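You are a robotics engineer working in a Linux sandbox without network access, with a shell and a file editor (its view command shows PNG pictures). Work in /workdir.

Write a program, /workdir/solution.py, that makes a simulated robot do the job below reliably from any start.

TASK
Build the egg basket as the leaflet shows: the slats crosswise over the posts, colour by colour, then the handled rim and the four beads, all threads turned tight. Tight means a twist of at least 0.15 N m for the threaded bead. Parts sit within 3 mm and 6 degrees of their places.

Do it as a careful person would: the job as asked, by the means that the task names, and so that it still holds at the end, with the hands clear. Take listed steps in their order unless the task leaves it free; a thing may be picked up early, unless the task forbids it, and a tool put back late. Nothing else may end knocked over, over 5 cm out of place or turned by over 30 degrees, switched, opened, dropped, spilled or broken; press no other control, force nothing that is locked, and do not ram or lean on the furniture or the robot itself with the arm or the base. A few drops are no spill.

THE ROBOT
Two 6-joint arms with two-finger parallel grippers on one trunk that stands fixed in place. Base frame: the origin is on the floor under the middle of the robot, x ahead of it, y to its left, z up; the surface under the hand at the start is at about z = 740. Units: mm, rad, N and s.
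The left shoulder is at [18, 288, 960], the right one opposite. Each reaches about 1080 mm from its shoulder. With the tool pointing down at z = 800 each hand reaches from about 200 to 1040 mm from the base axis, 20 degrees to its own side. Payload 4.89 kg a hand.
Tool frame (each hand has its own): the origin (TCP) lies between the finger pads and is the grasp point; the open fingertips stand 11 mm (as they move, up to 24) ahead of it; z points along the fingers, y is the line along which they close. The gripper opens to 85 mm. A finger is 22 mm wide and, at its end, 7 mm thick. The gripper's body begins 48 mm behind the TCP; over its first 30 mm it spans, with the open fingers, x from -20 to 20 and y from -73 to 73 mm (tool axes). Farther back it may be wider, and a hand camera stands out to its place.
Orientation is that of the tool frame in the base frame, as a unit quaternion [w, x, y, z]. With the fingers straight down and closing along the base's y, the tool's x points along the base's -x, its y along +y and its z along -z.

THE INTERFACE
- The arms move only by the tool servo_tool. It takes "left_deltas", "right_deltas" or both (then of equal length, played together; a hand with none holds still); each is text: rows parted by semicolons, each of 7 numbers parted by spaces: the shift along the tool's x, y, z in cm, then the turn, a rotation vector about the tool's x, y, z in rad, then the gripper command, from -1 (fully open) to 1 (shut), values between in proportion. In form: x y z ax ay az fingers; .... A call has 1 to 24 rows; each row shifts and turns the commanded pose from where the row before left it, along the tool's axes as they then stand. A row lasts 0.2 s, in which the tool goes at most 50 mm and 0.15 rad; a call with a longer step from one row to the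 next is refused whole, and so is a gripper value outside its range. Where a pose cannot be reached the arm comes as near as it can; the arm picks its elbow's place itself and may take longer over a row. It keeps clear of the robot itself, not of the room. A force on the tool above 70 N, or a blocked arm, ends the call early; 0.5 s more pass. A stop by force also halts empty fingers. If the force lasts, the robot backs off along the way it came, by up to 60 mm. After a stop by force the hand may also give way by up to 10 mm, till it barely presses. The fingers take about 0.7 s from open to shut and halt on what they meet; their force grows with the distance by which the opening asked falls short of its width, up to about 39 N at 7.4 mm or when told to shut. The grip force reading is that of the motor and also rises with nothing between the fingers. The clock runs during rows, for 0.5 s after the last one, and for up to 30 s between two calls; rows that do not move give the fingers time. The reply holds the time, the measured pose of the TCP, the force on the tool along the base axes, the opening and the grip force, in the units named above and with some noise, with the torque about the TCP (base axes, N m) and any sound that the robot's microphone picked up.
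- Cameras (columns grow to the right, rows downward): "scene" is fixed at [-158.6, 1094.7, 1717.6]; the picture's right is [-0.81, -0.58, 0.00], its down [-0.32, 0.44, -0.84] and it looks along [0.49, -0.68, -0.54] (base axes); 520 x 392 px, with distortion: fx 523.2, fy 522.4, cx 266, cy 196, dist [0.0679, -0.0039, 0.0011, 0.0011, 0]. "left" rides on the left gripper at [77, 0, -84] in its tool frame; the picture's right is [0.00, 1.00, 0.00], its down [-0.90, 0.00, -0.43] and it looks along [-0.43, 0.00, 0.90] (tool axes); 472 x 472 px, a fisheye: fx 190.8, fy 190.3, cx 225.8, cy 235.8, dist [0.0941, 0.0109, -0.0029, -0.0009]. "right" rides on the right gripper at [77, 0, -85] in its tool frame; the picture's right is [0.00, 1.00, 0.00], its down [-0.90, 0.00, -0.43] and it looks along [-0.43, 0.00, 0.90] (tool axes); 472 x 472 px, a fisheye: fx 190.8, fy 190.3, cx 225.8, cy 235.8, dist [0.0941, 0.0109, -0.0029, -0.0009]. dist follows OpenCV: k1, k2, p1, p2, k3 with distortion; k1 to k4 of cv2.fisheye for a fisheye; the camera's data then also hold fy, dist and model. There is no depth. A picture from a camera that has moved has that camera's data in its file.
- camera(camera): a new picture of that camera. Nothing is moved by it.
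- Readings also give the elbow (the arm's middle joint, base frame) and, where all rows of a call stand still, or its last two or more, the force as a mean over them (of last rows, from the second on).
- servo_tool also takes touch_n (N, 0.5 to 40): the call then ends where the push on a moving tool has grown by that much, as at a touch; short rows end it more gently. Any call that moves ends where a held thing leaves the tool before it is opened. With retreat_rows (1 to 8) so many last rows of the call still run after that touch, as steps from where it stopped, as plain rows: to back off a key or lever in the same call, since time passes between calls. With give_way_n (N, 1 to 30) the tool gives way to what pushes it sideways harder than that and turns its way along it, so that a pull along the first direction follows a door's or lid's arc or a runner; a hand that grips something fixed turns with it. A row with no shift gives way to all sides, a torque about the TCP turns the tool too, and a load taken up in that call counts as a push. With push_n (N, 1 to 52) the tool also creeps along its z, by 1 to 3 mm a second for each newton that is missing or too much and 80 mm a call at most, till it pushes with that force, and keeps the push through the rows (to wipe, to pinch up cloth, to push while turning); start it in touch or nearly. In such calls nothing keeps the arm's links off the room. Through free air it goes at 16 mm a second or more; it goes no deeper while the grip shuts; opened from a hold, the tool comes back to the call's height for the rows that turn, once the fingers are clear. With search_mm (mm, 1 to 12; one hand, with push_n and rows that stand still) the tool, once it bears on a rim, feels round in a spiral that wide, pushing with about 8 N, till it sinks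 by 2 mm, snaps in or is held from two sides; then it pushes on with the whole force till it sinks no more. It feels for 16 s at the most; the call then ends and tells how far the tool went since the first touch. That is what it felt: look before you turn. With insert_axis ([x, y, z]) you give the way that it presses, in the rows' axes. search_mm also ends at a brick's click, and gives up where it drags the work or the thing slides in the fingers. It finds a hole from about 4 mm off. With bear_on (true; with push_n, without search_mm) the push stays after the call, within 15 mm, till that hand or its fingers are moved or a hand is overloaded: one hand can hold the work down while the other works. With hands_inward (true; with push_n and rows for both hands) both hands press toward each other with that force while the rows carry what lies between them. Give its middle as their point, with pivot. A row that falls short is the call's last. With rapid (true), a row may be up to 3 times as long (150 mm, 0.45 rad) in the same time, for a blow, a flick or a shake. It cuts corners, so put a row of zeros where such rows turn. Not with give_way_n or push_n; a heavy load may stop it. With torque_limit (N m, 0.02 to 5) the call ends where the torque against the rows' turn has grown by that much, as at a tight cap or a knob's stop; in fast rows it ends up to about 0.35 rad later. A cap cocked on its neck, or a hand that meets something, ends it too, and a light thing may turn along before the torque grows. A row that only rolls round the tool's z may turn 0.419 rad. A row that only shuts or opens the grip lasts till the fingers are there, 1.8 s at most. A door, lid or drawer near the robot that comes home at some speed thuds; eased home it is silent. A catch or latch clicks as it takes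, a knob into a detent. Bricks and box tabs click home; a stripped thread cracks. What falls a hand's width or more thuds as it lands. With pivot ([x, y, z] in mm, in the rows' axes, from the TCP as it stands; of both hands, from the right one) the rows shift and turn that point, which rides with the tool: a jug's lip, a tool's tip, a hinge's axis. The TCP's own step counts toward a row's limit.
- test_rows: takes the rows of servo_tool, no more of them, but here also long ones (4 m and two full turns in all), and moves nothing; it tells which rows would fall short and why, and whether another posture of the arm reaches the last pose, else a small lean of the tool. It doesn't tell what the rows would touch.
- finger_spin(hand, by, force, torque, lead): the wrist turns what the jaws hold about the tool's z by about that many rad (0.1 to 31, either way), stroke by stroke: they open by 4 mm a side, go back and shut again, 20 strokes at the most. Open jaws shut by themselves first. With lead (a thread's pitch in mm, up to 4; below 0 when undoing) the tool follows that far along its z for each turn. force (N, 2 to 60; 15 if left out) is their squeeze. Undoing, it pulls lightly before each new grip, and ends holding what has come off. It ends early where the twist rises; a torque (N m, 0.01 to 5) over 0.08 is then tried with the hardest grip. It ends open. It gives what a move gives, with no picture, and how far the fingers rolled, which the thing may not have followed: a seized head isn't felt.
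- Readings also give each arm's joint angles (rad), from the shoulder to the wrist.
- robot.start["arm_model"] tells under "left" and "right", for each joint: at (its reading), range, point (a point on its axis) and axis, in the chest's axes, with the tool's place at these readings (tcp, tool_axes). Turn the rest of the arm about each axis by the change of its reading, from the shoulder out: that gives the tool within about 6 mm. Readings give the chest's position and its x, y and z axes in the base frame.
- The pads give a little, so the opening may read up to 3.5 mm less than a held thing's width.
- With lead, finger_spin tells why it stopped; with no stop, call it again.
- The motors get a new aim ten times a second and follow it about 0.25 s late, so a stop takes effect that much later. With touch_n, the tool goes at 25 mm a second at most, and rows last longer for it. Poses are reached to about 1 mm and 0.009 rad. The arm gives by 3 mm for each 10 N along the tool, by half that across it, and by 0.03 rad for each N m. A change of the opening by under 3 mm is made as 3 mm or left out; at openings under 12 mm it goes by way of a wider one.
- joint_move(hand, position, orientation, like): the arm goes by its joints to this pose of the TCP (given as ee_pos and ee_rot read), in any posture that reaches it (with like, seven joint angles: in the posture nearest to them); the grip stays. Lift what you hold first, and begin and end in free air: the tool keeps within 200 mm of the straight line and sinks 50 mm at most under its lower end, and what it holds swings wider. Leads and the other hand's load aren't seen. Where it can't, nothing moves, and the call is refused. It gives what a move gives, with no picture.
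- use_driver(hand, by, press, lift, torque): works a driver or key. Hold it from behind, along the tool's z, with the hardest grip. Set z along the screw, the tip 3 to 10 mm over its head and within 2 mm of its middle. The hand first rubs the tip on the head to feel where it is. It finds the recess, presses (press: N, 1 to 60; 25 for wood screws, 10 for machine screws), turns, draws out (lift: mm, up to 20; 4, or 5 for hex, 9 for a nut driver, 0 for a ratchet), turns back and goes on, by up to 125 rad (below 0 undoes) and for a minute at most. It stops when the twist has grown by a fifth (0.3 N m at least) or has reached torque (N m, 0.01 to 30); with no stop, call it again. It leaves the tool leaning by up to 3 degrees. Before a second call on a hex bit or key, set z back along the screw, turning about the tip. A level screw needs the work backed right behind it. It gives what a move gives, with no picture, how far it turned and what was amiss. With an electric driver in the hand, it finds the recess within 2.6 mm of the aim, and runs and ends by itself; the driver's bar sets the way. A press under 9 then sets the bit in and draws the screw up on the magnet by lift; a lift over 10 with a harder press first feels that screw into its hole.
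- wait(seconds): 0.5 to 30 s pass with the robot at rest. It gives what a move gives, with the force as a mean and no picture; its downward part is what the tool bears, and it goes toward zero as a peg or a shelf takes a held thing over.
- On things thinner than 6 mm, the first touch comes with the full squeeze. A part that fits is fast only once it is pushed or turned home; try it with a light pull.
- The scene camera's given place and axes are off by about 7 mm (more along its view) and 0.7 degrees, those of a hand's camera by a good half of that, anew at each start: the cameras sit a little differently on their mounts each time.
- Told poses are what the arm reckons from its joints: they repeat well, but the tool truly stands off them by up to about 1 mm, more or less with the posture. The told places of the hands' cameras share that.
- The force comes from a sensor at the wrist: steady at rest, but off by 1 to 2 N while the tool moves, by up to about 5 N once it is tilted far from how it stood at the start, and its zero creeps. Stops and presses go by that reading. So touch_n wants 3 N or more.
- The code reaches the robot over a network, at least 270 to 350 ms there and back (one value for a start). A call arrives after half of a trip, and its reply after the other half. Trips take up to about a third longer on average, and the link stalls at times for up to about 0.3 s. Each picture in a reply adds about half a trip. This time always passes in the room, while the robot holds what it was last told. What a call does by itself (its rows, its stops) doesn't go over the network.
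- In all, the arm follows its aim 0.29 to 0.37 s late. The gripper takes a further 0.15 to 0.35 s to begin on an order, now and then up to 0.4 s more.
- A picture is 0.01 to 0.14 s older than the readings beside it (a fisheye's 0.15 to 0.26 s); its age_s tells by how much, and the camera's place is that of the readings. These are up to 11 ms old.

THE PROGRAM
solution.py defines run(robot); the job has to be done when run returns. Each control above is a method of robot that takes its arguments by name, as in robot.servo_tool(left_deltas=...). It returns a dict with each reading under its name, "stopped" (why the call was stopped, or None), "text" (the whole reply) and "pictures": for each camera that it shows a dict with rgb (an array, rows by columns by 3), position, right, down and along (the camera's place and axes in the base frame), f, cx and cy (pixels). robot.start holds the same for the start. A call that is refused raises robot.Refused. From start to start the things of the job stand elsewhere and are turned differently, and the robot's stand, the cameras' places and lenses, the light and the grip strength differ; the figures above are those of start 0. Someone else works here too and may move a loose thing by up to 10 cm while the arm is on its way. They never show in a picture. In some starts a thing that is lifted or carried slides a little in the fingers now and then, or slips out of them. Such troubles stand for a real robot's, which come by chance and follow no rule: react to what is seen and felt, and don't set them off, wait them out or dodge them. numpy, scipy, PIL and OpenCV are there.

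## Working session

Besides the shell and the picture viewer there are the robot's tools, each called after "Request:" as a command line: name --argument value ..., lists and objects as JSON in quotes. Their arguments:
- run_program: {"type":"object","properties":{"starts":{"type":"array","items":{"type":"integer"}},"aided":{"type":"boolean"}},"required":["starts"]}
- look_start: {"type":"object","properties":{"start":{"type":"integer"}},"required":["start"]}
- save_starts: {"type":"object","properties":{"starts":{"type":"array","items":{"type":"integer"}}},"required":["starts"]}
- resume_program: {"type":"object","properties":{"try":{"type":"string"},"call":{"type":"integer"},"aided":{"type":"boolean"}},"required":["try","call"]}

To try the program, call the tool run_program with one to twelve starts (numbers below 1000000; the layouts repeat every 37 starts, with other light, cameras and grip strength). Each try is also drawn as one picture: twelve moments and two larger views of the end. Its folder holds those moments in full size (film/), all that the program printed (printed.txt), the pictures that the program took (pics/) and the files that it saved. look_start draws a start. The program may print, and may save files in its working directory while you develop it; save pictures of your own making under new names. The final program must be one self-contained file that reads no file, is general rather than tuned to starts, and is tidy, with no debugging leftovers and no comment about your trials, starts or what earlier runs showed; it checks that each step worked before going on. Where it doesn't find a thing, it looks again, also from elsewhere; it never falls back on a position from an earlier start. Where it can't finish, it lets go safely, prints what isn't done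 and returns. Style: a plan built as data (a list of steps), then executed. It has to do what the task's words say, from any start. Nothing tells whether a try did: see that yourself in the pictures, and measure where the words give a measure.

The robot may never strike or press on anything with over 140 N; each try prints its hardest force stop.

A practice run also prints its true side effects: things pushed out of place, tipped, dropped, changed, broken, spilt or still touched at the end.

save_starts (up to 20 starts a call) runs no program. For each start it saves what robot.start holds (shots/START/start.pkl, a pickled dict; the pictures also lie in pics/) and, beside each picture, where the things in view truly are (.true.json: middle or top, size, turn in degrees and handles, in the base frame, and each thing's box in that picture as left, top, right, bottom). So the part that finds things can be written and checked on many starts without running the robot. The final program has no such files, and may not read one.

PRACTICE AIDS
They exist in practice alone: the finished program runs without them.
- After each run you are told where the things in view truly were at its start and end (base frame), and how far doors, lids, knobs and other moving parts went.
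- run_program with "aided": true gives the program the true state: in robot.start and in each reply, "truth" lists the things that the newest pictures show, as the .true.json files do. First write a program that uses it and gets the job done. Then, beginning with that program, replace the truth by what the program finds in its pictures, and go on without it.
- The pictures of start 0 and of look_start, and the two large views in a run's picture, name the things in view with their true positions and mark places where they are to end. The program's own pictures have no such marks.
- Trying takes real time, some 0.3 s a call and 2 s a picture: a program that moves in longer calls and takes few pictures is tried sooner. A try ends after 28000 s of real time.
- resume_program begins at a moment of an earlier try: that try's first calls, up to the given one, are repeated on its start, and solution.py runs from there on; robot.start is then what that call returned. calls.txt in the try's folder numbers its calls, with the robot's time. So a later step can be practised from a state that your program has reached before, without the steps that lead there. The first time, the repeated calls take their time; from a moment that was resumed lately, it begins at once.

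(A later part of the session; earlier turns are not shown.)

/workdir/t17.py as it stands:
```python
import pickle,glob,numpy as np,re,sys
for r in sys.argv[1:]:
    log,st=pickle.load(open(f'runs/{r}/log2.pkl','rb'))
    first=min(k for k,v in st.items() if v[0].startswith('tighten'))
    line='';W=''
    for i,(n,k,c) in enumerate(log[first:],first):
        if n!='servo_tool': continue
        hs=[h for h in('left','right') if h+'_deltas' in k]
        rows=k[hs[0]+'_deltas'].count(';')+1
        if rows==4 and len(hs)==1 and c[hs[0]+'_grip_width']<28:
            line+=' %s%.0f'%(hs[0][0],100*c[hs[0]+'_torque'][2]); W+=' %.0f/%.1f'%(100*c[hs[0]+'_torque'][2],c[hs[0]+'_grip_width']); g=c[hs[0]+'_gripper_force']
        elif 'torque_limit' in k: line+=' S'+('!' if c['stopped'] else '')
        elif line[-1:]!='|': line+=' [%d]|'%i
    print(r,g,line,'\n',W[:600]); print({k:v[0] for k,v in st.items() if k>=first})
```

```bash
cd /workdir; for s in 20 11 49 50 51 54 56 57 60 74; do echo "== $s"; grep -E "tighten (left|right)|check_basket|find_board|TROUBLE|find_stray" runs/022_start$s/diag.txt | cut -c1-230; done; python3 t17.py 022_start20 022_start11 | cut -c1-1500
```

```text
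== 20
[40 93]   find_board (815.6 -18.4 739.8|0.0 0.0 122.2) 0.88
[74 177] TROUBLE in take : the green slat is not where it was
[248 573] TROUBLE in sight : the blue bead has slid in the fingers 0.79 (-1.6 0.5 30.8|-0.2 179.7 -0.2)
[407 1020]   tighten left True zero 0.005 [0.08, 0.15, 0.12, 0.12, 0.04, 0.0, 0.17] roll 0.75 turns [6.2 6.2]
[463 1148]   tighten right True zero 0.000 [0.07, 0.02, 0.04, 0.16, 0.15, 0.1, 0.04, -0.05, 0.16] roll 0.87 turns [6.2 6.5]
[555 1435]   tighten left True zero 0.000 [0.08, 0.15, 0.14, 0.04, 0.0, 0.04, 0.15, 0.15, 0.08] roll 0.12 turns [6.2 6.5 6.2 6.2]
[566 1461]   tighten right True zero -0.010 [0.21, 0.1, 0.09, 0.03, 0.0, 0.15] roll 0.75 turns [6.2 6.5 6.2 7.1]
[579 1487]   check_basket [52.7, 52.5, 52.8, 52.9] [0.89 0.92 0.91 0.93 0.92]
== 11
[49 120]   find_stray wood (False, '(813.5 -381.2 739.4|-0.0 -0.0 -98.5)') ag [0.82 0.38 0.19 0.73 0.87 0.87 0.86]
[49 120]   find_board (813.5 -381.2 739.4|0.0 0.0 -8.5) 0.74
[193 440] TROUBLE in take : the left arm did not get through: stopped in row 7 (left hand): the held thing left the tool; the commanded pose is now the measured one
[413 1006]   tighten right True zero 0.030 [0.11, 0.05, 0.15, 0.16, 0.14, 0.1, 0.06, 0.13, 0.18] roll 0.12 turns [6.2 6.2]
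[448 1087]   tighten left True zero -0.005 [0.09, 0.16, 0.12, 0.07, 0.07, 0.09, 0.17] roll 0.12 turns [6.5 6.2]
[540 1368]   tighten right True zero 0.030 [0.09, 0.05, 0.06, 0.19, 0.13, 0.11, 0.08, 0.02, 0.19] roll 0.12 turns [6.5 6.2 6.2 6.2]
[575 1452]   tighten left True zero 0.010 [0.19, 0.07, 0.02, -0.01, 0.16, 0.12, 0.14] roll 0.12 turns [6.5 6.2 6.5 6.2]
[588 1476]   check_basket [53.0, 53.1, 53.0, 52.9] [0.9  0.93 0.94 0.93 0.9 ]
== 49
[40 95]   find_board (642.2 23.6 739.9|0.0 0.0 63.3) 0.82
[98 242] TROUBLE in take : the left arm did not get through: stopped in row 8 (left hand): the held thing left the tool; the commanded pose is now the measured one
[389 956]   tighten right True zero 0.000 [0.11, 0.05, 0.09, 0.2, 0.17, 0.12, 0.08, 0.01, 0.21] roll 1.12 turns [6.2 6.2]
[395 966]   tighten left True zero 0.000 [0.16, 0.24] roll 0.24 turns [6.5 6.2]
[429 1075]   tighten left False zero 0.010 [0.0, 0.03, 0.03, 0.03, 0.02, 0.03] roll -0.00 turns [6.5 6.2 3.3 3.3]
[449 1153]   tighten left True zero 0.010 [0.03, 0.15, 0.22, 0.18, 0.11, 0.07, 0.07, 0.21] roll 0.99 turns [6.5 6.2 6.5 6.5]
[455 1163]   tighten right True zero -0.010 [0.18, 0.2] roll 0.24 turns [6.5 6.2 6.5 6.8]
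[468 1190]   check_basket [52.9, 52.7, 53.0, 52.8] [0.91 0.9  0.96 0.93 0.91]
== 50
[40 90]   find_board (580.0 1.7 740.1|0.0 0.0 -3.2) 0.83
[81 184] TROUBLE in take : the yellow slat is not where it was
[332 799]   tighten left True zero -0.005 [0.25] roll 0.12 turns [6.2 6.2]
[339 818]   tighten right True zero 0.000 [0.21, 0.28] roll 0.24 turns [6.2 7.1]
[374 967]   tighten left True zero -0.015 [0.13, 0.1, 0.1, 0.22] roll 0.49 turns [6.2 7.1 6.2 6.2]
[380 976]   tighten right True zero 0.000 [0.21, 0.21] roll 0.24 turns [6.2 7.1 6.2 6.5]
[393 1001]   check_basket [52.7, 52.5, 52.7, 52.5] [0.92 0.91 0.96 0.93 0.95]
== 51
[40 90]   find_board (747.3 -28.2 739.6|0.0 0.0 46.9) 0.85
[187 424] TROUBLE in put_on : the left arm did not get through: stopped in row 4 (left hand): the held thing left the tool; the commanded pose is now the measured one
[366 831]   tighten left False zero -0.020 [-0.01, -0.02, -0.03, 0.0, -0.02] roll 0.00 turns [1.5 1.5]
[384 922]   tighten left True zero -0.035 [0.02, 0.14, 0.19] roll 0.37 turns [6.5 6.5]
[390 940]   tighten right True zero 0.000 [0.11, -0.04, 0.22, 0.3] roll 0.50 turns [6.5 7.1]
[422 1086]   tighten left True zero -0.030 [0.2] roll 0.12 turns [6.5 7.1 6.2 6.2]
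[429 1098]   tighten right True zero 0.000 [-0.01, 0.08, 0.01, 0.25] roll 0.36 turns [6.5 7.1 6.2 6.5]
[442 1123]   check_basket [52.5, 53.0, 52.8, 52.3] [0.87 0.87 0.96 0.93 0.91]
== 54
[40 95]   find_board (775.3 46.8 739.9|0.0 0.0 87.7) 0.90
[337 882]   tighten left True zero 0.010 [0.1, 0.12, 0.1, 0.13, 0.21, 0.26] roll 0.74 turns [6.2 6.2]
[340 886]   tighten right True zero -0.010 [0.27] roll 0.12 turns [6.2 6.5]
[372 1036]   tighten right True zero -0.015 [0.25] roll 0.11 turns [6.2 6.5 6.2 6.2]
[377 1045]   tighten left True zero 0.010 [0.25] roll 0.11 turns [6.2 6.5 6.5 6.2]
[390 1072]   check_basket [52.8, 52.6, 52.8, 52.7] [0.9  0.89 0.94 0.9  0.91]
== 56
[40 90]   find_board (688.9 12.6 739.8|0.0 0.0 87.2) 0.91
[318 700] TROUBLE in sight : the blue bead has slid in the fingers 0.97 (-0.7 0.3 31.1|-0.3 -179.9 -0.0)
[418 964]   tighten right True zero 0.010 [0.22, 0.29] roll 0.25 turns [6.2 6.2]
[422 976]   tighten left True zero 0.000 [0.24] roll 0.12 turns [7.1 6.2]
[457 1126]   tighten left True zero 0.000 [0.18, 0.16, -0.03, 0.2] roll 0.48 turns [7.1 6.2 6.2 6.2]
[466 1142]   tighten right True zero 0.020 [0.2, 0.02, -0.02, 0.2, 0.25] roll 0.62 turns [7.1 6.2 6.2 6.5]
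[479 1169]   check_basket [52.2, 52.5, 52.4, 52.6] [0.92 0.94 0.95 0.93 0.89]
== 57
[40 91]   find_board (814.7 -19.1 739.8|0.0 0.0 122.2) 0.87
[322 792]   tighten right True zero 0.010 [0.25] roll 0.12 turns [6.2 6.2]
[328 802]   tighten left True zero 0.010 [0.08, 0.33] roll 0.24 turns [6.5 6.2]
[361 950]   tighten left True zero 0.000 [0.22, 0.24] roll 0.24 turns [6.5 6.2 6.2 6.2]
[366 958]   tighten right True zero 0.025 [0.26] roll 0.12 turns [6.5 6.2 6.2 6.5]
[379 983]   check_basket [52.8, 52.8, 53.0, 53.0] [0.87 0.93 0.92 0.92 0.89]
== 60
[40 93]   find_board (731.2 -73.0 739.5|0.0 0.0 79.3) 0.92
[92 221] TROUBLE in take : the yellow slat is not where it was
[175 409] TROUBLE in take : the left arm did not get through: stopped in row 10 (left hand): the held thing left the tool; the commanded pose is now the measured one
[359 912]   tighten right True zero 0.000 [0.11, 0.04, 0.11, 0.14, 0.2, 0.27] roll 0.74 turns [6.2 6.2]
[368 928]   tighten left True zero -0.010 [0.1, 0.1, 0.12, 0.19, 0.18] roll 0.62 turns [6.5 6.2]
[400 1076]   tighten right True zero 0.000 [0.23] roll 0.11 turns [6.5 6.2 6.2 6.2]
[407 1089]   tighten left True zero -0.005 [0.06, 0.17, 0.24] roll 0.37 turns [6.5 6.2 6.5 6.2]
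[420 1115]   check_basket [52.9, 53.1, 52.5, 52.7] [0.9  0.97 0.85 0.98 0.92]
== 74
[40 94]   find_board (625.5 -0.6 740.3|0.0 0.0 24.6) 0.83
[262 633] TROUBLE in sight : the blue bead has slid in the fingers 0.98 (-1.8 0.8 31.1|-0.1 179.7 0.4)
[377 975]   tighten right True zero -0.020 [0.12, 0.07, -0.01, 0.16, 0.22] roll 0.61 turns [6.2 6.2]
[386 991]   tighten left True zero -0.020 [0.05, 0.06, 0.13, 0.18, 0.23] roll 0.61 turns [6.5 6.2]
[418 1137]   tighten left True zero -0.010 [0.25] roll 0.11 turns [6.5 6.2 6.2 6.2]
[424 1147]   tighten right True zero 0.000 [0.19, 0.26] roll 0.24 turns [6.5 6.2 6.2 6.5]
[437 1174]   check_basket [51.5, 51.9, 51.9, 51.8] [0.9  0.9  0.95 0.91 0.92]
022_start20 20.7  [343]| S S S S S S S S S S S! [365]| l11 l7 l1 l9 l19 l12 l13 l7 l4 l14 [381]| l13 l10 l7 l2 l2 l15 l12 l9 l5 l8 [394]| S [398]| S [400]| l15 l12 l12 l4 l0 l17 S! [408]| r12 r7 r3 r-4 r13 r11 r11 r7 r2 r11 [421]| r11 r10 r2 r-1 r12 r14 r11 r8 r0 r7 [434]| S [438]| S [440]| r12 r14 r9 r7 r3 r7 r13 r15 r7 r2 [451]| S [455]| r4 r16 r15 r10 r4 r-5 r16 [463]| S S S S S S S S S S S! [488]| l2 l11 l10 l8 l4 l-2 l16 l13 l9 l5 [504]| l3 l9 l14 l12 l6 l0 l11 l13 l7 l7 [517]| S [521]| S [523]| l5 l4 l11 l15 l10 l5 l1 l9 l15 l9 [534]| S [538]| l7 l2 l8 l15 l14 l4 l0 l4 l15 l15 [549]| S [553]| l8 S S! [557]| r21 r10 r9 r3 r0 r15 [566]| 
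  11/26.0 7/26.0 1/25.7 9/25.1 19/25.7 12/25.7 13/26.0 7/25.7 4/25.7 14/25.7 13/25.7 10/26.0 7/26.0 2/25.7 2/25.7 15/25.7 12/26.0 9/26.0 5/25.7 8/25.7 15/25.7 12/25.7 12/26.0 4/25.7 0/25.7 17/25.7 12/25.7 7/26.0 3/25.7 -4/25.7 13/25.1 11/25.7 11/26.0 7/26.0 2/25.7 11/25.7 11/25.7 10/26.0 2/26.0 -1/25.7 12/25.7 14/25.7 11/26.0 8/26.0 0/25.7 7/25.7 12/25.7 14/25.7 9/26.0 7/26.0 3/25.7 7/25.7 13/25.7 15/26.0 7/26.0 2/25.7 4/25.7 16/25.7 15/26.0 10/26.0 4/25.7 -5/25.7 16/25.7 2/25.7 11/25.7 10/25.7 8/26.0 4/26.0 -2/25.7 16/25.7 13/25.7 9/26.0 5/26.0 3/25.7 9/25.7 14/25.7 12/26.0 6/26.0 0/25.7 11/25
{343: 'tighten the near left and far right beads', 466: 'tighten the far left and near right beads', 569: 'check the finished basket'}
022_start11 19.9  [339]| S S S S S S S S S S S! [361]| r7 r0 r15 r16 r14 r11 r8 r6 r15 r13 [377]| r11 r8 r0 r17 r15 r10 r9 r5 r15 r16 [390]| S [394]| S [396]| r21 r14 r11 r5 r15 r16 r14 r10 r6 r13 [407]| S [411]| r18 S! [414]| l12 l11 l5 l5 l9 l15 l12 l6 l4 l12 [427]| l14 l10 l5 l8 l9 l16 l12 l7 l7 l9 [440]| S [444]| S [446]| l17 [448]| S S S S S S S S S S S! [473]| r10 r6 r10 r18 r17 r11 r5 r2 r16 r14 [489]| r6 r10 r6 r14 r15 r13 r11 r5 r12 r15 [502]| S [506]| S [508]| r18 r14 r8 r5 r14 r15 r14 r10 r8 r5 [519]| S [523]| r18 r15 r9 r5 r6 r19 r13 r11 r8 r2 [534]| S [538]| r19 S! [541]| l2 l7 l5 l15 l14 l14 l4 l-2 l12 l14 [554]| l12 l1 l3 l17 l19 l7 l2 l-1 l16 l12 [567]| S [571]| S [573]| l14 [575]| 
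  7/25.6 0/25.6 15/25.3 16/25.6 14/25.6 11/26.0 8/25.6 6/25.6 15/25.6 13/25.6 11/26.0 8/25.6 0/25.6 17/25.3 15/25.6 10/26.0 9/25.6 5/25.6 15/25.6 16/25.6 21/25.6 14/26.0 11/26.0 5/25.6 15/25.6 16/25.6 14/26.0 10/26.0 6/25.6 13/25.6 18/25.6 12/25.6 11/26.0 5/26.0 5/25.6 9/25.6 15/25.6 12/26.0 6/26.0 4/25.6 12/25.6 14/25.6 10/26.0 5/26.0 8/25.6 9/25.6 16/25.3 12/26.0 7/26.0 7/25.6 9/25.6 17/25.6 10/26.0 6/25.6 10/25.6 18/25.6 17/25.6 11/26.0 5/25.6 2/25.6 16/25.3 14/25.6 6/26.0 10/26.0 6/25.3 14/25.6 15/25.6 13/26.0 11/26.0 5/25.6 12/25.6 15/25.6 18/25.6 14/26.0 8/26.0 5/25.6 14/25.6 15/25.6 14/2
{339: 'tighten the near left and far right beads', 451: 'tighten the far left and near right beads', 578: 'check the finished basket'}
```

View /workdir/runs/022_start11/film.png

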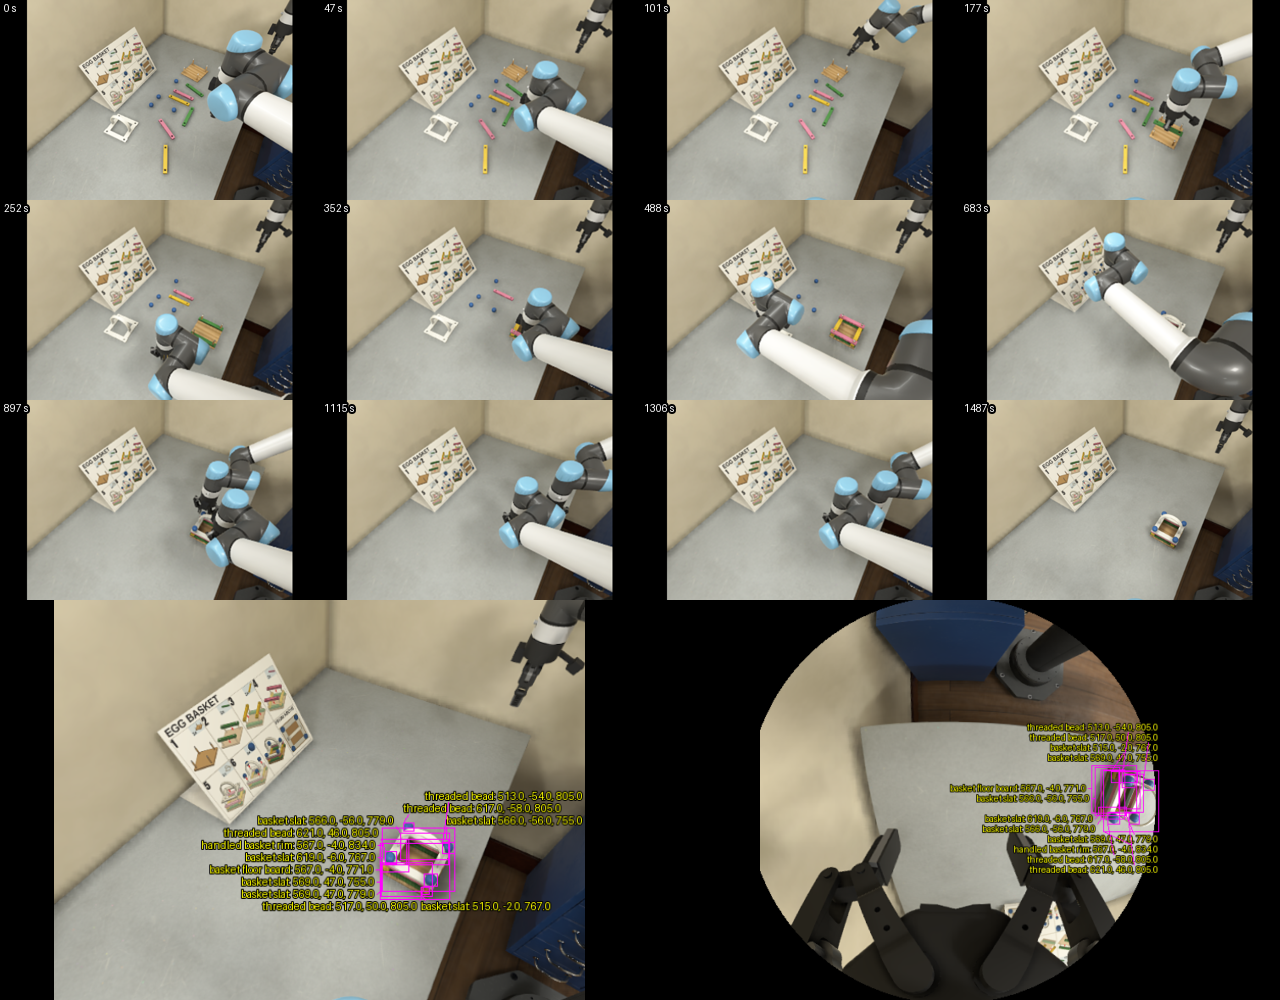

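```bash
cd /workdir; cat e4.py; cat runs/020_start20/diag.txt | tail -60 | cut -c1-200
```

```text
RESUME=('019_start20',303)
def angles(j,tag):
    T={}
    for cam in('left','right'):
        t=j.robot.camera(camera=cam)['truth']
        for x in (t['things'] if isinstance(t,dict) else t):
            if 'board' in x['name'] or 'bead' in x['name'] and x['centre'][2]<807: T[x['name'][-5:],x['centre'][1]>j.board.pose[1,3] and 'bead' in x['name']]=x['yaw']
    diag('ANG',tag,sorted(T.items()))
def _tighten(j,h,start):
    angles(j,h.name+' snug')
    def slow(n,steps=10):
        for _ in range(n):
            tw=[]
            for step in range(1,steps+1):
                h.go(*[rolled(start,STROKE*(step-rest)/steps) for rest in(.5,0)]); tw.append(h.torque[2])
            j.regrip(h,start); diag('   ',tw)
    def quick(n,parts=3,**o):
        rows=[(k,0.) for k in range(parts+1)]+[(parts,0.)]*2+[(parts,BEAD_OPENING)]+[(parts-parts*k/3,BEAD_OPENING) for k in(1,2,3)]
        for _ in range(n): play({h:[(rolled(start,STROKE*k/parts),op) for k,op in rows]},**o)
        j.regrip(h,start)
    order=['slow','slow','mid','quick','quick','rapid','spin'] if h is j.right else ['quick','quick','slow','mid','spin','rapid']
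    for what in order:
        try:
            if what=='slow': slow(1)
            if what=='mid': quick(2,10)
            if what=='quick': quick(3)
            if what=='rapid': quick(3,rapid=True)
            if what=='spin':
                o=j.robot.finger_spin(hand=h.name,by=1.0,force=60,torque=.25); diag(o['text'][-400:]); h.note(o); h.aim=h.pose; h.asked=h.opening; j.regrip(h,start)
        except j.robot.Refused as e: diag('refused',what,e)
        angles(j,h.name+' '+what)
    return True
Job.tighten=_tighten
STOP_AT='tighten the far left'
[1 708] STEP tighten the near left and far right beads
[5 719]   track wood board True [0.91] (469.6 -14.3 739.7|0.0 0.0 -9.9)
[9 732]   track wood board True [0.9] (469.1 -14.4 739.7|0.0 0.0 -10.6)
[23 834]   stop row 5 (left hand): TORQUE
[31 846] ANG left snug [((' bead', np.False_), 161.0), ((' bead', True), -37.0), (('board', np.False_), 169.0)]
[37 860] ANG left quick [((' bead', np.False_), 161.0), ((' bead', True), -48.0), (('board', np.False_), 169.0)]
[43 873] ANG left quick [((' bead', np.False_), 162.0), ((' bead', True), -52.0), (('board', np.False_), 169.0)]
[56 899]     [np.float64(0.07), np.float64(0.11), np.float64(0.12), np.float64(0.07), np.float64(0.05), np.float64(0.03), np.float64(0.17), np.float64(0.12), np.float64(0.12), np.float64(0.06)]
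[58 899] ANG left slow [((' bead', np.False_), 162.0), ((' bead', True), -53.0), (('board', np.False_), 169.0)]
[63 912] ANG left mid [((' bead', np.False_), 162.0), ((' bead', True), -53.0), (('board', np.False_), 169.0)]
[64 920]   TEXT ['fingers rolled: 0.995', 'strokes: 1']
[64 920] 0]
right_wrist_force: [-0.9, -0.6, -0.3]
right_mean force: [-1.2, -0.66, -0.32]
right_torque: [0.06, -0.09, -0.02]
right_grip_width: 25.7
right_gripper_force: 20.8
right_joint angles: [0.417, 0.429, 0.0, 1.937, 2.365, 1.573, -1.946]
right_elbow: [218.8, -342.0, 1347.0]
chest position: [0.0, 0.0, 960.1]
chest axes: [[1.0, 0.0, 0.0], [0.0, 1.0, 0.0], [0.0, 0.0, 1.0]]
fingers rolled: 0.995
strokes: 1
[69 927] ANG left spin [((' bead', np.False_), 163.0), ((' bead', True), -54.0), (('board', np.False_), 169.0)]
[75 940] ANG left rapid [((' bead', np.False_), 163.0), ((' bead', True), -55.0), (('board', np.False_), 169.0)]
[76 943]   stop row 4 (right hand): TORQUE
[81 948] ANG right snug [((' bead', np.False_), 149.0), ((' bead', True), -54.0), (('board', np.False_), 170.0)]
[94 974]     [np.float64(0.07), np.float64(0.01), np.float64(0.04), np.float64(0.14), np.float64(0.1), np.float64(0.06), np.float64(0.05), np.float64(0.0), np.float64(0.15), np.float64(0.12)]
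[96 974] ANG right slow [((' bead', np.False_), 147.0), ((' bead', True), -54.0), (('board', np.False_), 170.0)]
[109 999]     [np.float64(0.08), np.float64(0.03), np.float64(-0.03), np.float64(0.14), np.float64(0.11), np.float64(0.08), np.float64(0.05), np.float64(0.01), np.float64(0.13), np.float64(0.11)]
[111 999] ANG right slow [((' bead', np.False_), 145.0), ((' bead', True), -53.0), (('board', False), 170.0)]
[116 1012] ANG right mid [((' bead', np.False_), 144.0), ((' bead', True), -53.0), (('board', np.False_), 170.0)]
[122 1026] ANG right quick [((' bead', np.False_), 139.0), ((' bead', True), -52.0), (('board', False), 170.0)]
[128 1041] ANG right quick [((' bead', np.False_), 138.0), ((' bead', True), -51.0), (('board', False), 170.0)]
[134 1054] ANG right rapid [((' bead', np.False_), 136.0), ((' bead', True), -51.0), (('board', False), 169.0)]
[135 1063]   TEXT ['fingers rolled: 0.995', 'strokes: 1']
[135 1063] 2]
right_wrist_force: [-0.5, -0.4, -0.8]
right_mean force: [-0.65, -0.21, -0.65]
right_torque: [0.04, -0.07, -0.01]
right_grip_width: 38.1
right_gripper_force: 0.1
right_joint angles: [0.414, 0.428, 0.0, 1.939, 2.368, 1.567, -0.946]
right_elbow: [218.9, -343.0, 1347.2]
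chest position: [0.0, 0.0, 960.1]
chest axes: [[1.0, 0.0, 0.0], [0.0, 1.0, 0.0], [0.0, 0.0, 1.0]]
fingers rolled: 0.995
strokes: 1
[140 1069] ANG right spin [((' bead', np.False_), 136.0), ((' bead', True), -51.0), (('board', False), 170.0)]
[143 1077] STEP tighten the far left and near right beads
```

```bash
cd /workdir && cat src/a_geometry.py src/d_hand.py
```

```text
"""Builds the egg basket: three layers of slats, the handled rim and four threaded beads.

Parts are found by colour in the hand cameras' pictures and placed exactly by fitting their
known outlines to the pictures' edges. Lengths are in mm, angles in rad, poses are 4 x 4 matrices.
"""
from collections import defaultdict
from dataclasses import dataclass
from functools import cache
from itertools import product

import cv2
import numpy as np
from scipy.ndimage import gaussian_filter1d, maximum_filter1d
from scipy.spatial.transform import Rotation

PI = np.pi

# The kit. Every part has its origin in the middle of its underside.
POST = 52.0            # posts and holes lie this far from the middle
BOARD_TOP = 9.0
SHOULDER_TOP = 52.0    # where a wooden post ends and its threaded stud begins
STUD_TOP = 63.0
SLAT_WIDTH = 18.0
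SLAT_HEIGHT = 12.0
RIM_HEIGHT = 98.0
BEAD_HEIGHT = 24.0
BEAD_SEAT = 53.0       # the top of the rim's plate in the finished basket
HOLE_RADIUS = 4.75
CORNERS = [(sx * POST, sy * POST) for sx, sy in product((1, -1), repeat=2)]


class Trouble(Exception):
    """A step did not work out."""


# ---------------------------------------------------------------- poses

def frame(position=(0, 0, 0), turn=(0, 0, 0)):
    pose = np.eye(4)
    pose[:3, :3] = Rotation.from_rotvec(turn).as_matrix()
    pose[:3, 3] = position
    return pose


def flat(x, y, z, yaw=0.0):
    return frame((x, y, z), (0, 0, yaw))


def twist(six):
    return frame(six[:3], six[3:])


def inverse(pose):
    return np.linalg.inv(pose)


def carry(pose, points):
    return np.asarray(points, float) @ pose[:3, :3].T + pose[:3, 3]


def turn_of(pose):
    return Rotation.from_matrix(pose[:3, :3]).as_rotvec()


def yaw_of(pose):
    return np.arctan2(-pose[0, 1], pose[1, 1])


def lean_of(pose):
    """The angle between the pose's z axis and the upward direction."""
    return np.arccos(np.clip(pose[2, 2], -1, 1))


def raised(pose, by):
    return frame((0, 0, by)) @ pose


def backed(tool, by):
    return tool @ frame((0, 0, -by))


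def rolled(tool, angle):
    return tool @ frame(turn=(0, 0, angle))


def wrap(angle, period=2 * PI):
    return (angle + period / 2) % period - period / 2


def length(vectors):
    return np.linalg.norm(vectors, axis=-1)


def unit(vectors):
    return vectors / (length(vectors)[..., None] + 1e-12)


def apart(one, other):
    """The level distance between two poses."""
    return length(one[:2, 3] - other[:2, 3])


DOWN = frame(turn=(0, PI, 0))
UP = np.array([0.0, 0.0, 1.0])


def pointing_down(x, y, z, yaw=0.0, lean=0.0):
    """A tool pose with the fingers down, or leaning away from the camera's side."""
    return flat(x, y, z, yaw) @ frame(turn=(0, -lean, 0)) @ DOWN


# ---------------------------------------------------------------- shapes

@dataclass
class Block:
    """A box that stands for some solid piece; a piece hides no edge of its own group."""
    pose: np.ndarray
    half: np.ndarray
    group: int = 0

    def distance(self, points):
        beyond = np.abs(carry(inverse(self.pose), points)) - self.half
        return length(np.maximum(beyond, 0)) + np.minimum(beyond.max(-1), 0)

    def hides(self, points, eye, margin):
        back = inverse(self.pose)
        start = carry(back, points)
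        way = carry(back, eye) - start + 1e-9
        one, other = (-self.half - margin - start) / way, (self.half + margin - start) / way
        enter, leave = np.minimum(one, other).max(1), np.maximum(one, other).min(1)
        return (enter < leave) & (leave > 0) & (enter < 1)

    def points(self, spacing=6.0):
        axes = [np.linspace(-h, h, int(np.ceil(2 * h / spacing)) + 1) for h in self.half]
        return carry(self.pose, np.stack(np.meshgrid(*axes), -1).reshape(-1, 3))


def box(low, high, group=0):
    low, high = np.array(low, float), np.array(high, float)
    return Block(frame((low + high) / 2), np.abs(high - low) / 2, group)


def edge(points, tangents, weight=1.0, group=0):
    """Edge samples as rows of point, tangent, weight and group."""
    rows = np.empty((len(points), 8))
    rows[:, :3], rows[:, 3:6], rows[:, 6], rows[:, 7] = points, tangents, weight, group
    return rows


def along(start, end, spacing):
    start, end = np.array(start, float), np.array(end, float)
    count = max(2, round(length(end - start) / spacing))
    return start + np.linspace(0, 1, count)[:, None] * (end - start), unit(end - start)


def wall_edges(start, end, height, eye, spacing=5.0):
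    """The upper and, if the wall is in view, the lower edge of a wall that faces to the right."""
    foot, tangent = along((*start, 0), (*end, 0), spacing)
    top = foot + height * UP
    outward = np.cross(tangent, UP)
    if (eye - top[0]) @ outward <= 0:
        return [edge(top, tangent)]
    width = length(np.cross(unit(top - eye), unit(foot - eye)) @ tangent[:, None])
    weight = np.where((width > 0.002) & (width < 0.016), 0.3, 0.8)
    return [edge(top, tangent, weight), edge(foot, tangent, weight)]


def ring_edge(x, y, z, radius, weight=1.0, count=12):
    angle = np.arange(count) * 2 * PI / count
    spoke = np.stack([np.cos(angle), np.sin(angle), 0 * angle], 1)
    return edge((x, y, z) + radius * spoke, np.cross(UP, spoke), weight)


def rod_edges(x, y, radius, low, high, eye, group, weight=1.0):
    side = radius * unit(np.cross(UP, eye - (x, y, 0)))
    return [edge(*along((x, y, low) + s * side, (x, y, high) + s * side, 3.0), weight, group)
            for s in (1, -1)]


def quarter_turns(points):
    return [carry(flat(0, 0, 0, k * PI / 2), points) for k in range(4)]


def board_outline(eye, rounding=2.0):
    edges = []
    inner = 66 - rounding
    for start, end in quarter_turns([(inner, -60, 0), (inner, 60, 0)]):
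        core, tangent = along(start, end, 4.0)
        outward = np.cross(tangent, UP)
        side_seen = (eye - start) @ outward > rounding
        core[:, 2] = rounding if side_seen else BOARD_TOP - rounding
        normal = unit(np.cross(tangent, eye - core))
        edges.append(edge(core + rounding * normal, tangent, 0.6 if side_seen else 1.0))
    for group, (x, y) in enumerate(CORNERS, 1):
        edges += rod_edges(x, y, 4.0, BOARD_TOP + 5, SHOULDER_TOP - 2, eye, group)
        edges += rod_edges(x, y, 3.0, SHOULDER_TOP + 3, STUD_TOP - 2, eye, group, 0.7)
    return edges


def bar_outline(eye, half_width=SLAT_HEIGHT / 2, height=SLAT_WIDTH):
    edges = []
    for s in (1, -1):
        edges += wall_edges((63 * s, half_width * s), (-63 * s, half_width * s), height, eye)
        edges += wall_edges((66 * s, (3 - half_width) * s), (66 * s, (half_width - 3) * s), height, eye, 3.0)
    return edges


def slat_outline(eye):
    holes = [ring_edge(x, 0, SLAT_HEIGHT, HOLE_RADIUS) for x in (POST, -POST)]
    return bar_outline(eye, SLAT_WIDTH / 2, SLAT_HEIGHT) + holes


def rim_outline(eye):
    edges = [ring_edge(x, y, 8, HOLE_RADIUS) for x, y in CORNERS]
    for s in (1, -1):
        for start, end in [((63, 63), (-63, 63)), ((-38, 41), (38, 41)), ((41, 38), (41, -38)),
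                           ((63, -38), (63, 38)), ((66, 44), (66, 60)), ((66, -60), (66, -44))]:
            edges += wall_edges(s * np.array(start), s * np.array(end), 8, eye, 6.0)
        angle = np.linspace(0, PI, 25)
        spoke = np.stack([np.cos(angle), 0 * angle, np.sin(angle)], 1)
        arch = (0, 8 * s, 44) + 54 * spoke
        seen = ((eye - arch) * spoke).sum(1) > 5
        edges.append(edge(arch[seen], np.cross((0, 1, 0), spoke[seen]), 0.7, 1))
    return edges


BEAD_PROFILE = np.array([(8.5, -12.0), (11.6, -8.3), (12.8, -4.0),  # radius, height from the middle
                         (12.7, 5.0), (11.7, 8.0), (9.3, 10.5), (7.0, 12.0)])


def bead_outline(eye, count=32):
    middle = np.array([0, 0, BEAD_HEIGHT / 2])
    sight = unit(eye - middle)
    across = unit(np.cross(sight, (0.6, 0.8, 0.0) if abs(sight[2]) > 0.99 else UP))
    angle = (np.arange(count)[:, None] + 0.5) * 2 * PI / count
    spoke = np.cos(angle) * across + np.sin(angle) * np.cross(sight, across)
    slant = 14.0 / length(eye - middle)
    normal = np.sqrt(1 - slant ** 2) * spoke + slant * sight
    farthest = (np.stack([length(normal[:, :2]), normal[:, 2]], 1) @ BEAD_PROFILE.T).argmax(1)
    radius, height = BEAD_PROFILE[farthest].T
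    edges = [edge(middle + np.column_stack([radius[:, None] * unit(normal[:, :2]), height]), np.cross(sight, spoke))]
    if abs(sight[2]) > 0.3:
        radius, height = BEAD_PROFILE[-1 if sight[2] > 0 else 0]
        face = ring_edge(0, 0, middle[2] + height, radius, count=16)
        edges.append(face[face[:, :2] @ sight[:2] > -1.0])
    return edges


def arch_blocks():
    legs = [box((50 * s, -8, 8), (54 * s, 8, 44), 1) for s in (1, -1)]
    bow = [Block(frame((0, 0, 44), (0, -a, 0)) @ frame((52, 0, 0)), np.array([2.0, 8.0, 8.5]), 1)
           for a in (np.arange(10) + 0.5) * PI / 10]
    return legs + bow


class Shape:
    def __init__(self, name, outline, blocks):
        self.name, self.outline, self.blocks = name, outline, blocks
        self.points = np.vstack([block.points() for block in blocks])
        self.half = self.points[:, :2].max(0)
        self.middle = self.points[:, 2].max() / 2 * UP

    def tipped(self, middle, yaw=0.0, pitch=0.0, roll=0.0):
        """The pose with the shape's middle at this point, turned about x, then y, then the upright."""
        return flat(*middle, yaw) @ frame(turn=(0, pitch, 0)) @ frame(turn=(roll, 0, 0)) @ frame(-self.middle)

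    def gap(self, pose, points):
        """How far level points lie outside the rectangle round the shape at this pose."""
        beyond = np.abs((points - pose[:2, 3]) @ flat(0, 0, 0, yaw_of(pose))[:2, :2]) - self.half
        return length(np.maximum(beyond, 0)) + np.minimum(beyond.max(-1), 0)


BOARD = Shape("board", board_outline,
              [box((-66, -66, 0), (66, 66, BOARD_TOP))]
              + [box((x - 3.5, y - 3.5, BOARD_TOP), (x + 3.5, y + 3.5, STUD_TOP), group)
                 for group, (x, y) in enumerate(CORNERS, 1)])
SLAT = Shape("slat", slat_outline, [box((-66, -9, 0), (66, 9, SLAT_HEIGHT))])
SLAT_ON_EDGE = Shape("slat", bar_outline, [box((-66, -6, 0), (66, 6, SLAT_WIDTH))])
RIM = Shape("rim", rim_outline,
            [box((-66, 41 * s, 0), (66, 63 * s, 8)) for s in (1, -1)]
            + [box((41 * s, -41, 0), (63 * s, 41, 8)) for s in (1, -1)] + arch_blocks())
BEAD = Shape("bead", bead_outline,
             [Block(flat(0, 0, 12, a), np.array([12.0, 5.0, 12.0])) for a in np.arange(4) * PI / 4])


def fingertip(opening):
    """How far the fingertips stand ahead of the TCP; they swing on 57.5 mm links."""
    return np.sqrt(57.5 ** 2 - (opening / 2 - 5.5) ** 2) - 33.0


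def finger_blocks(opening):
    """The fingers, their links and the palm, in the tool frame."""
    gap, tip = opening / 2, fingertip(opening)
    blocks = [box((-20, -45, -54), (20, 45, -70)), box((-38, -45, -62), (38, 45, -150))]
    for s in (1, -1):
        blocks += [box((-11, s * gap, tip), (11, s * (gap + 8), tip - 20)),
                   box((-11, s * gap, tip - 20), (11, s * (gap + 14), tip - 38)),
                   box((-14, s * gap, tip - 38), (14, s * (gap + 22), tip - 46)),
                   box((-20, s * (gap - 2), tip - 46), (20, s * (gap + 20), -62))]
        wrist = np.array([0, s * (gap + 26), tip - 51])
        knuckle = np.array([0, s * (58 + opening / 20), -65 - opening / 4])
        way = wrist - knuckle
        blocks.append(Block(frame((wrist + knuckle) / 2, (-np.arctan2(way[1], way[2]), 0, 0)),
                            np.array([14.0, 7.0, length(way) / 2 + 6])))
    return blocks


CAMERA_BLOCK = box((30, -24, -66), (100, 24, -125))
WRIST_BLOCK = box((-60, -60, -170), (60, 60, -320))


@dataclass(eq=False)
class Part:
    """A part's pose is given in the tool frame of its holder, in the frame of its base,
    or else in the robot's base frame."""
    shape: Shape
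    colour: str
    pose: np.ndarray
    holder: object = None
    base: object = None

    def place(self, tool=None):
        if self.holder is not None:
            return (self.holder.pose if tool is None else tool) @ self.pose
        return self.pose if self.base is None else self.base.pose @ self.pose

    def points(self):
        return carry(self.place(), self.shape.points)

    def middle(self):
        return carry(self.place(), self.shape.middle)

    def fills(self, other):
        """Whether this part lies in the room that the other one takes up."""
        points = carry(inverse(other.place()), self.points())
        return np.min([block.distance(points) for block in other.shape.blocks], axis=0).max() < 4.0

    def __str__(self):
        return f"{self.colour} {self.shape.name}"


# ---------------------------------------------------------------- the arms

OPEN = 85.0


def reading_pose(reply, name):
    w, x, y, z = reply[name + "_ee_rot"]
    return frame(reply[name + "_ee_pos"], Rotation.from_quat((x, y, z, w)).as_rotvec())


class Hand:
    """One arm with its gripper and camera. `aim` follows the pose that the rows have commanded."""

    def __init__(self, robot, name):
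        self.robot, self.name = robot, name
        self.side = 1 if name == "left" else -1
        self.note(robot.start)
        self.aim = self.pose
        self.asked = self.opening
        self.mount = inverse(self.pose) @ camera_pose(robot.start["pictures"][name])
        self.mount_error = np.zeros(6)
        model = robot.start["arm_model"][name]
        joints, normal = np.array(model["point"]), np.array(model["axis"][1])
        self.shoulder = joints[0] + robot.start["chest position"]
        self.plane_offset = (joints[5] - joints[0]) @ normal
        self.arm_length = sum(length(np.cross(joints[b] - joints[a], normal)) for a, b in ((1, 3), (3, 4)))
        tool_z = np.array(model["tool_axes"][2])
        self.hand_length = (model["tcp"] - joints[5]) @ tool_z
        self.wrist_length = length(np.cross(model["tcp"] - joints[5], tool_z))

    def note(self, reply):
        self.pose = reading_pose(reply, self.name)
        self.opening = reply[self.name + "_grip_width"]
        self.force = np.array(reply[self.name + "_wrist_force"], float)
        self.torque = np.array(reply[self.name + "_torque"], float)

    def heading(self, tool):
        """The direction of the arm's plane when the tool is at this pose."""
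        x, y, _ = carry(tool, (0, 0, -self.hand_length)) - self.shoulder
        return np.arctan2(y, x) - np.arcsin(np.clip(self.plane_offset / np.hypot(x, y), -1, 1))

    def roll(self, tool):
        """How far the last joint stands from the middle of its range at this pose."""
        return wrap(yaw_of(tool) - self.heading(tool))

    def spare_reach(self, tool):
        heading = self.heading(tool)
        normal = np.array([-np.sin(heading), np.cos(heading), 0])
        wrist = carry(tool, (0, 0, -self.hand_length))
        wrist = wrist - self.wrist_length * unit(np.cross(tool[:3, 2], normal))
        return self.arm_length - length(np.cross(wrist - self.shoulder, normal))

    def within_reach(self, tool):
        """The pose, drawn toward the shoulder if the arm is too short for it."""
        inward = unit((self.shoulder - tool[:3, 3]) * (1, 1, 0))
        return frame(1.1 * max(0.0, 8.0 - self.spare_reach(tool)) * inward) @ tool

    def path(self, start, end, pace):
        """Poses from start to end, a row apart, that turn the last joint within its range."""
        swing = self.heading(end) + self.roll(end) - self.heading(start) - self.roll(start)
        rest = turn_of(inverse(start) @ flat(0, 0, 0, -swing) @ end)
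        way = end[:3, 3] - start[:3, 3]
        count = max(1, int(np.ceil(max(length(way) / pace, (abs(swing) + length(rest)) / 0.145))))
        poses = []
        for share in np.arange(1, count + 1) / count:
            pose = flat(0, 0, 0, share * swing) @ start @ frame(turn=share * rest)
            pose[:3, 3] = start[:3, 3] + share * way
            poses.append(self.within_reach(pose))
        return poses

    def rows(self, steps):
        rows, before = [], self.aim
        for after, opening in steps:
            step = inverse(before) @ after
            numbers = [*step[:3, 3] / 10, *turn_of(step), 1 - 2 * min(opening, OPEN) / OPEN]
            rows.append(" ".join(f"{number:.5f}" for number in numbers))
            before = after
        return ";".join(rows)

    def mismatch(self, pose):
        step = inverse(pose) @ self.pose
        return length(step[:3, 3]) + 60 * length(turn_of(step))

    def trust_reading(self):
        """Draws the aim to within the arm's usual error of where the tool really stands."""
        shift = self.pose[:3, 3] - self.aim[:3, 3]
        turn = turn_of(self.pose @ inverse(self.aim))
        aim = frame(turn=turn - np.clip(turn, -0.006, 0.006)) @ self.aim
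        aim[:3, 3] = self.aim[:3, 3] + shift - np.clip(shift, -0.6, 0.6)
        self.aim = aim

    def move(self, *targets, opening=None, pace=40.0, rest=2, **options):
        """Moves through the targets; returns why it stopped short, or None."""
        poses = []
        for start, end in zip((self.aim, *targets), targets):
            poses += self.path(start, end, pace)
        poses += poses[-1:] * rest
        opening = self.asked if opening is None else opening
        stop = play({self: [(pose, opening) for pose in poses]}, **options)
        if not stop and self.mismatch(poses[-1]) > 8:
            return "the pose was not reached"
        return stop

    def go(self, *targets, **options):
        """A move that must get through. The force reading jumps at times, so a touch has to be felt twice."""
        stop = self.move(*targets, **options)
        if stop and "as much as was asked" in stop:
            stop = self.move(targets[-1], **options)
        if stop:
            raise Trouble(f"the {self.name} arm did not get through: {stop}")

    def grip(self, opening):
        play({self: [(self.aim, opening)]})

    def look(self):
        return View(self.robot.camera(camera=self.name)["pictures"][self.name], self)


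def play(moves, **options):
    """Plays each hand's steps (a pose and an opening a row) together; returns why they stopped, or None."""
    lead = next(iter(moves))
    for first in range(0, len(moves[lead]), 24):
        chunks = {hand: steps[first:first + 24] for hand, steps in moves.items()}
        reply = lead.robot.servo_tool(**{hand.name + "_deltas": hand.rows(chunk) for hand, chunk in chunks.items()},
                                      **options)
        for hand, chunk in chunks.items():
            hand.note(reply)
            passed = [hand.aim] + [pose for pose, _ in chunk]
            hand.aim = min(passed, key=hand.mismatch) if reply["stopped"] else passed[-1]
            hand.asked = chunk[-1][1]
        if reply["stopped"]:
            break
    for hand in moves:
        hand.trust_reading()
    return reply["stopped"]
```

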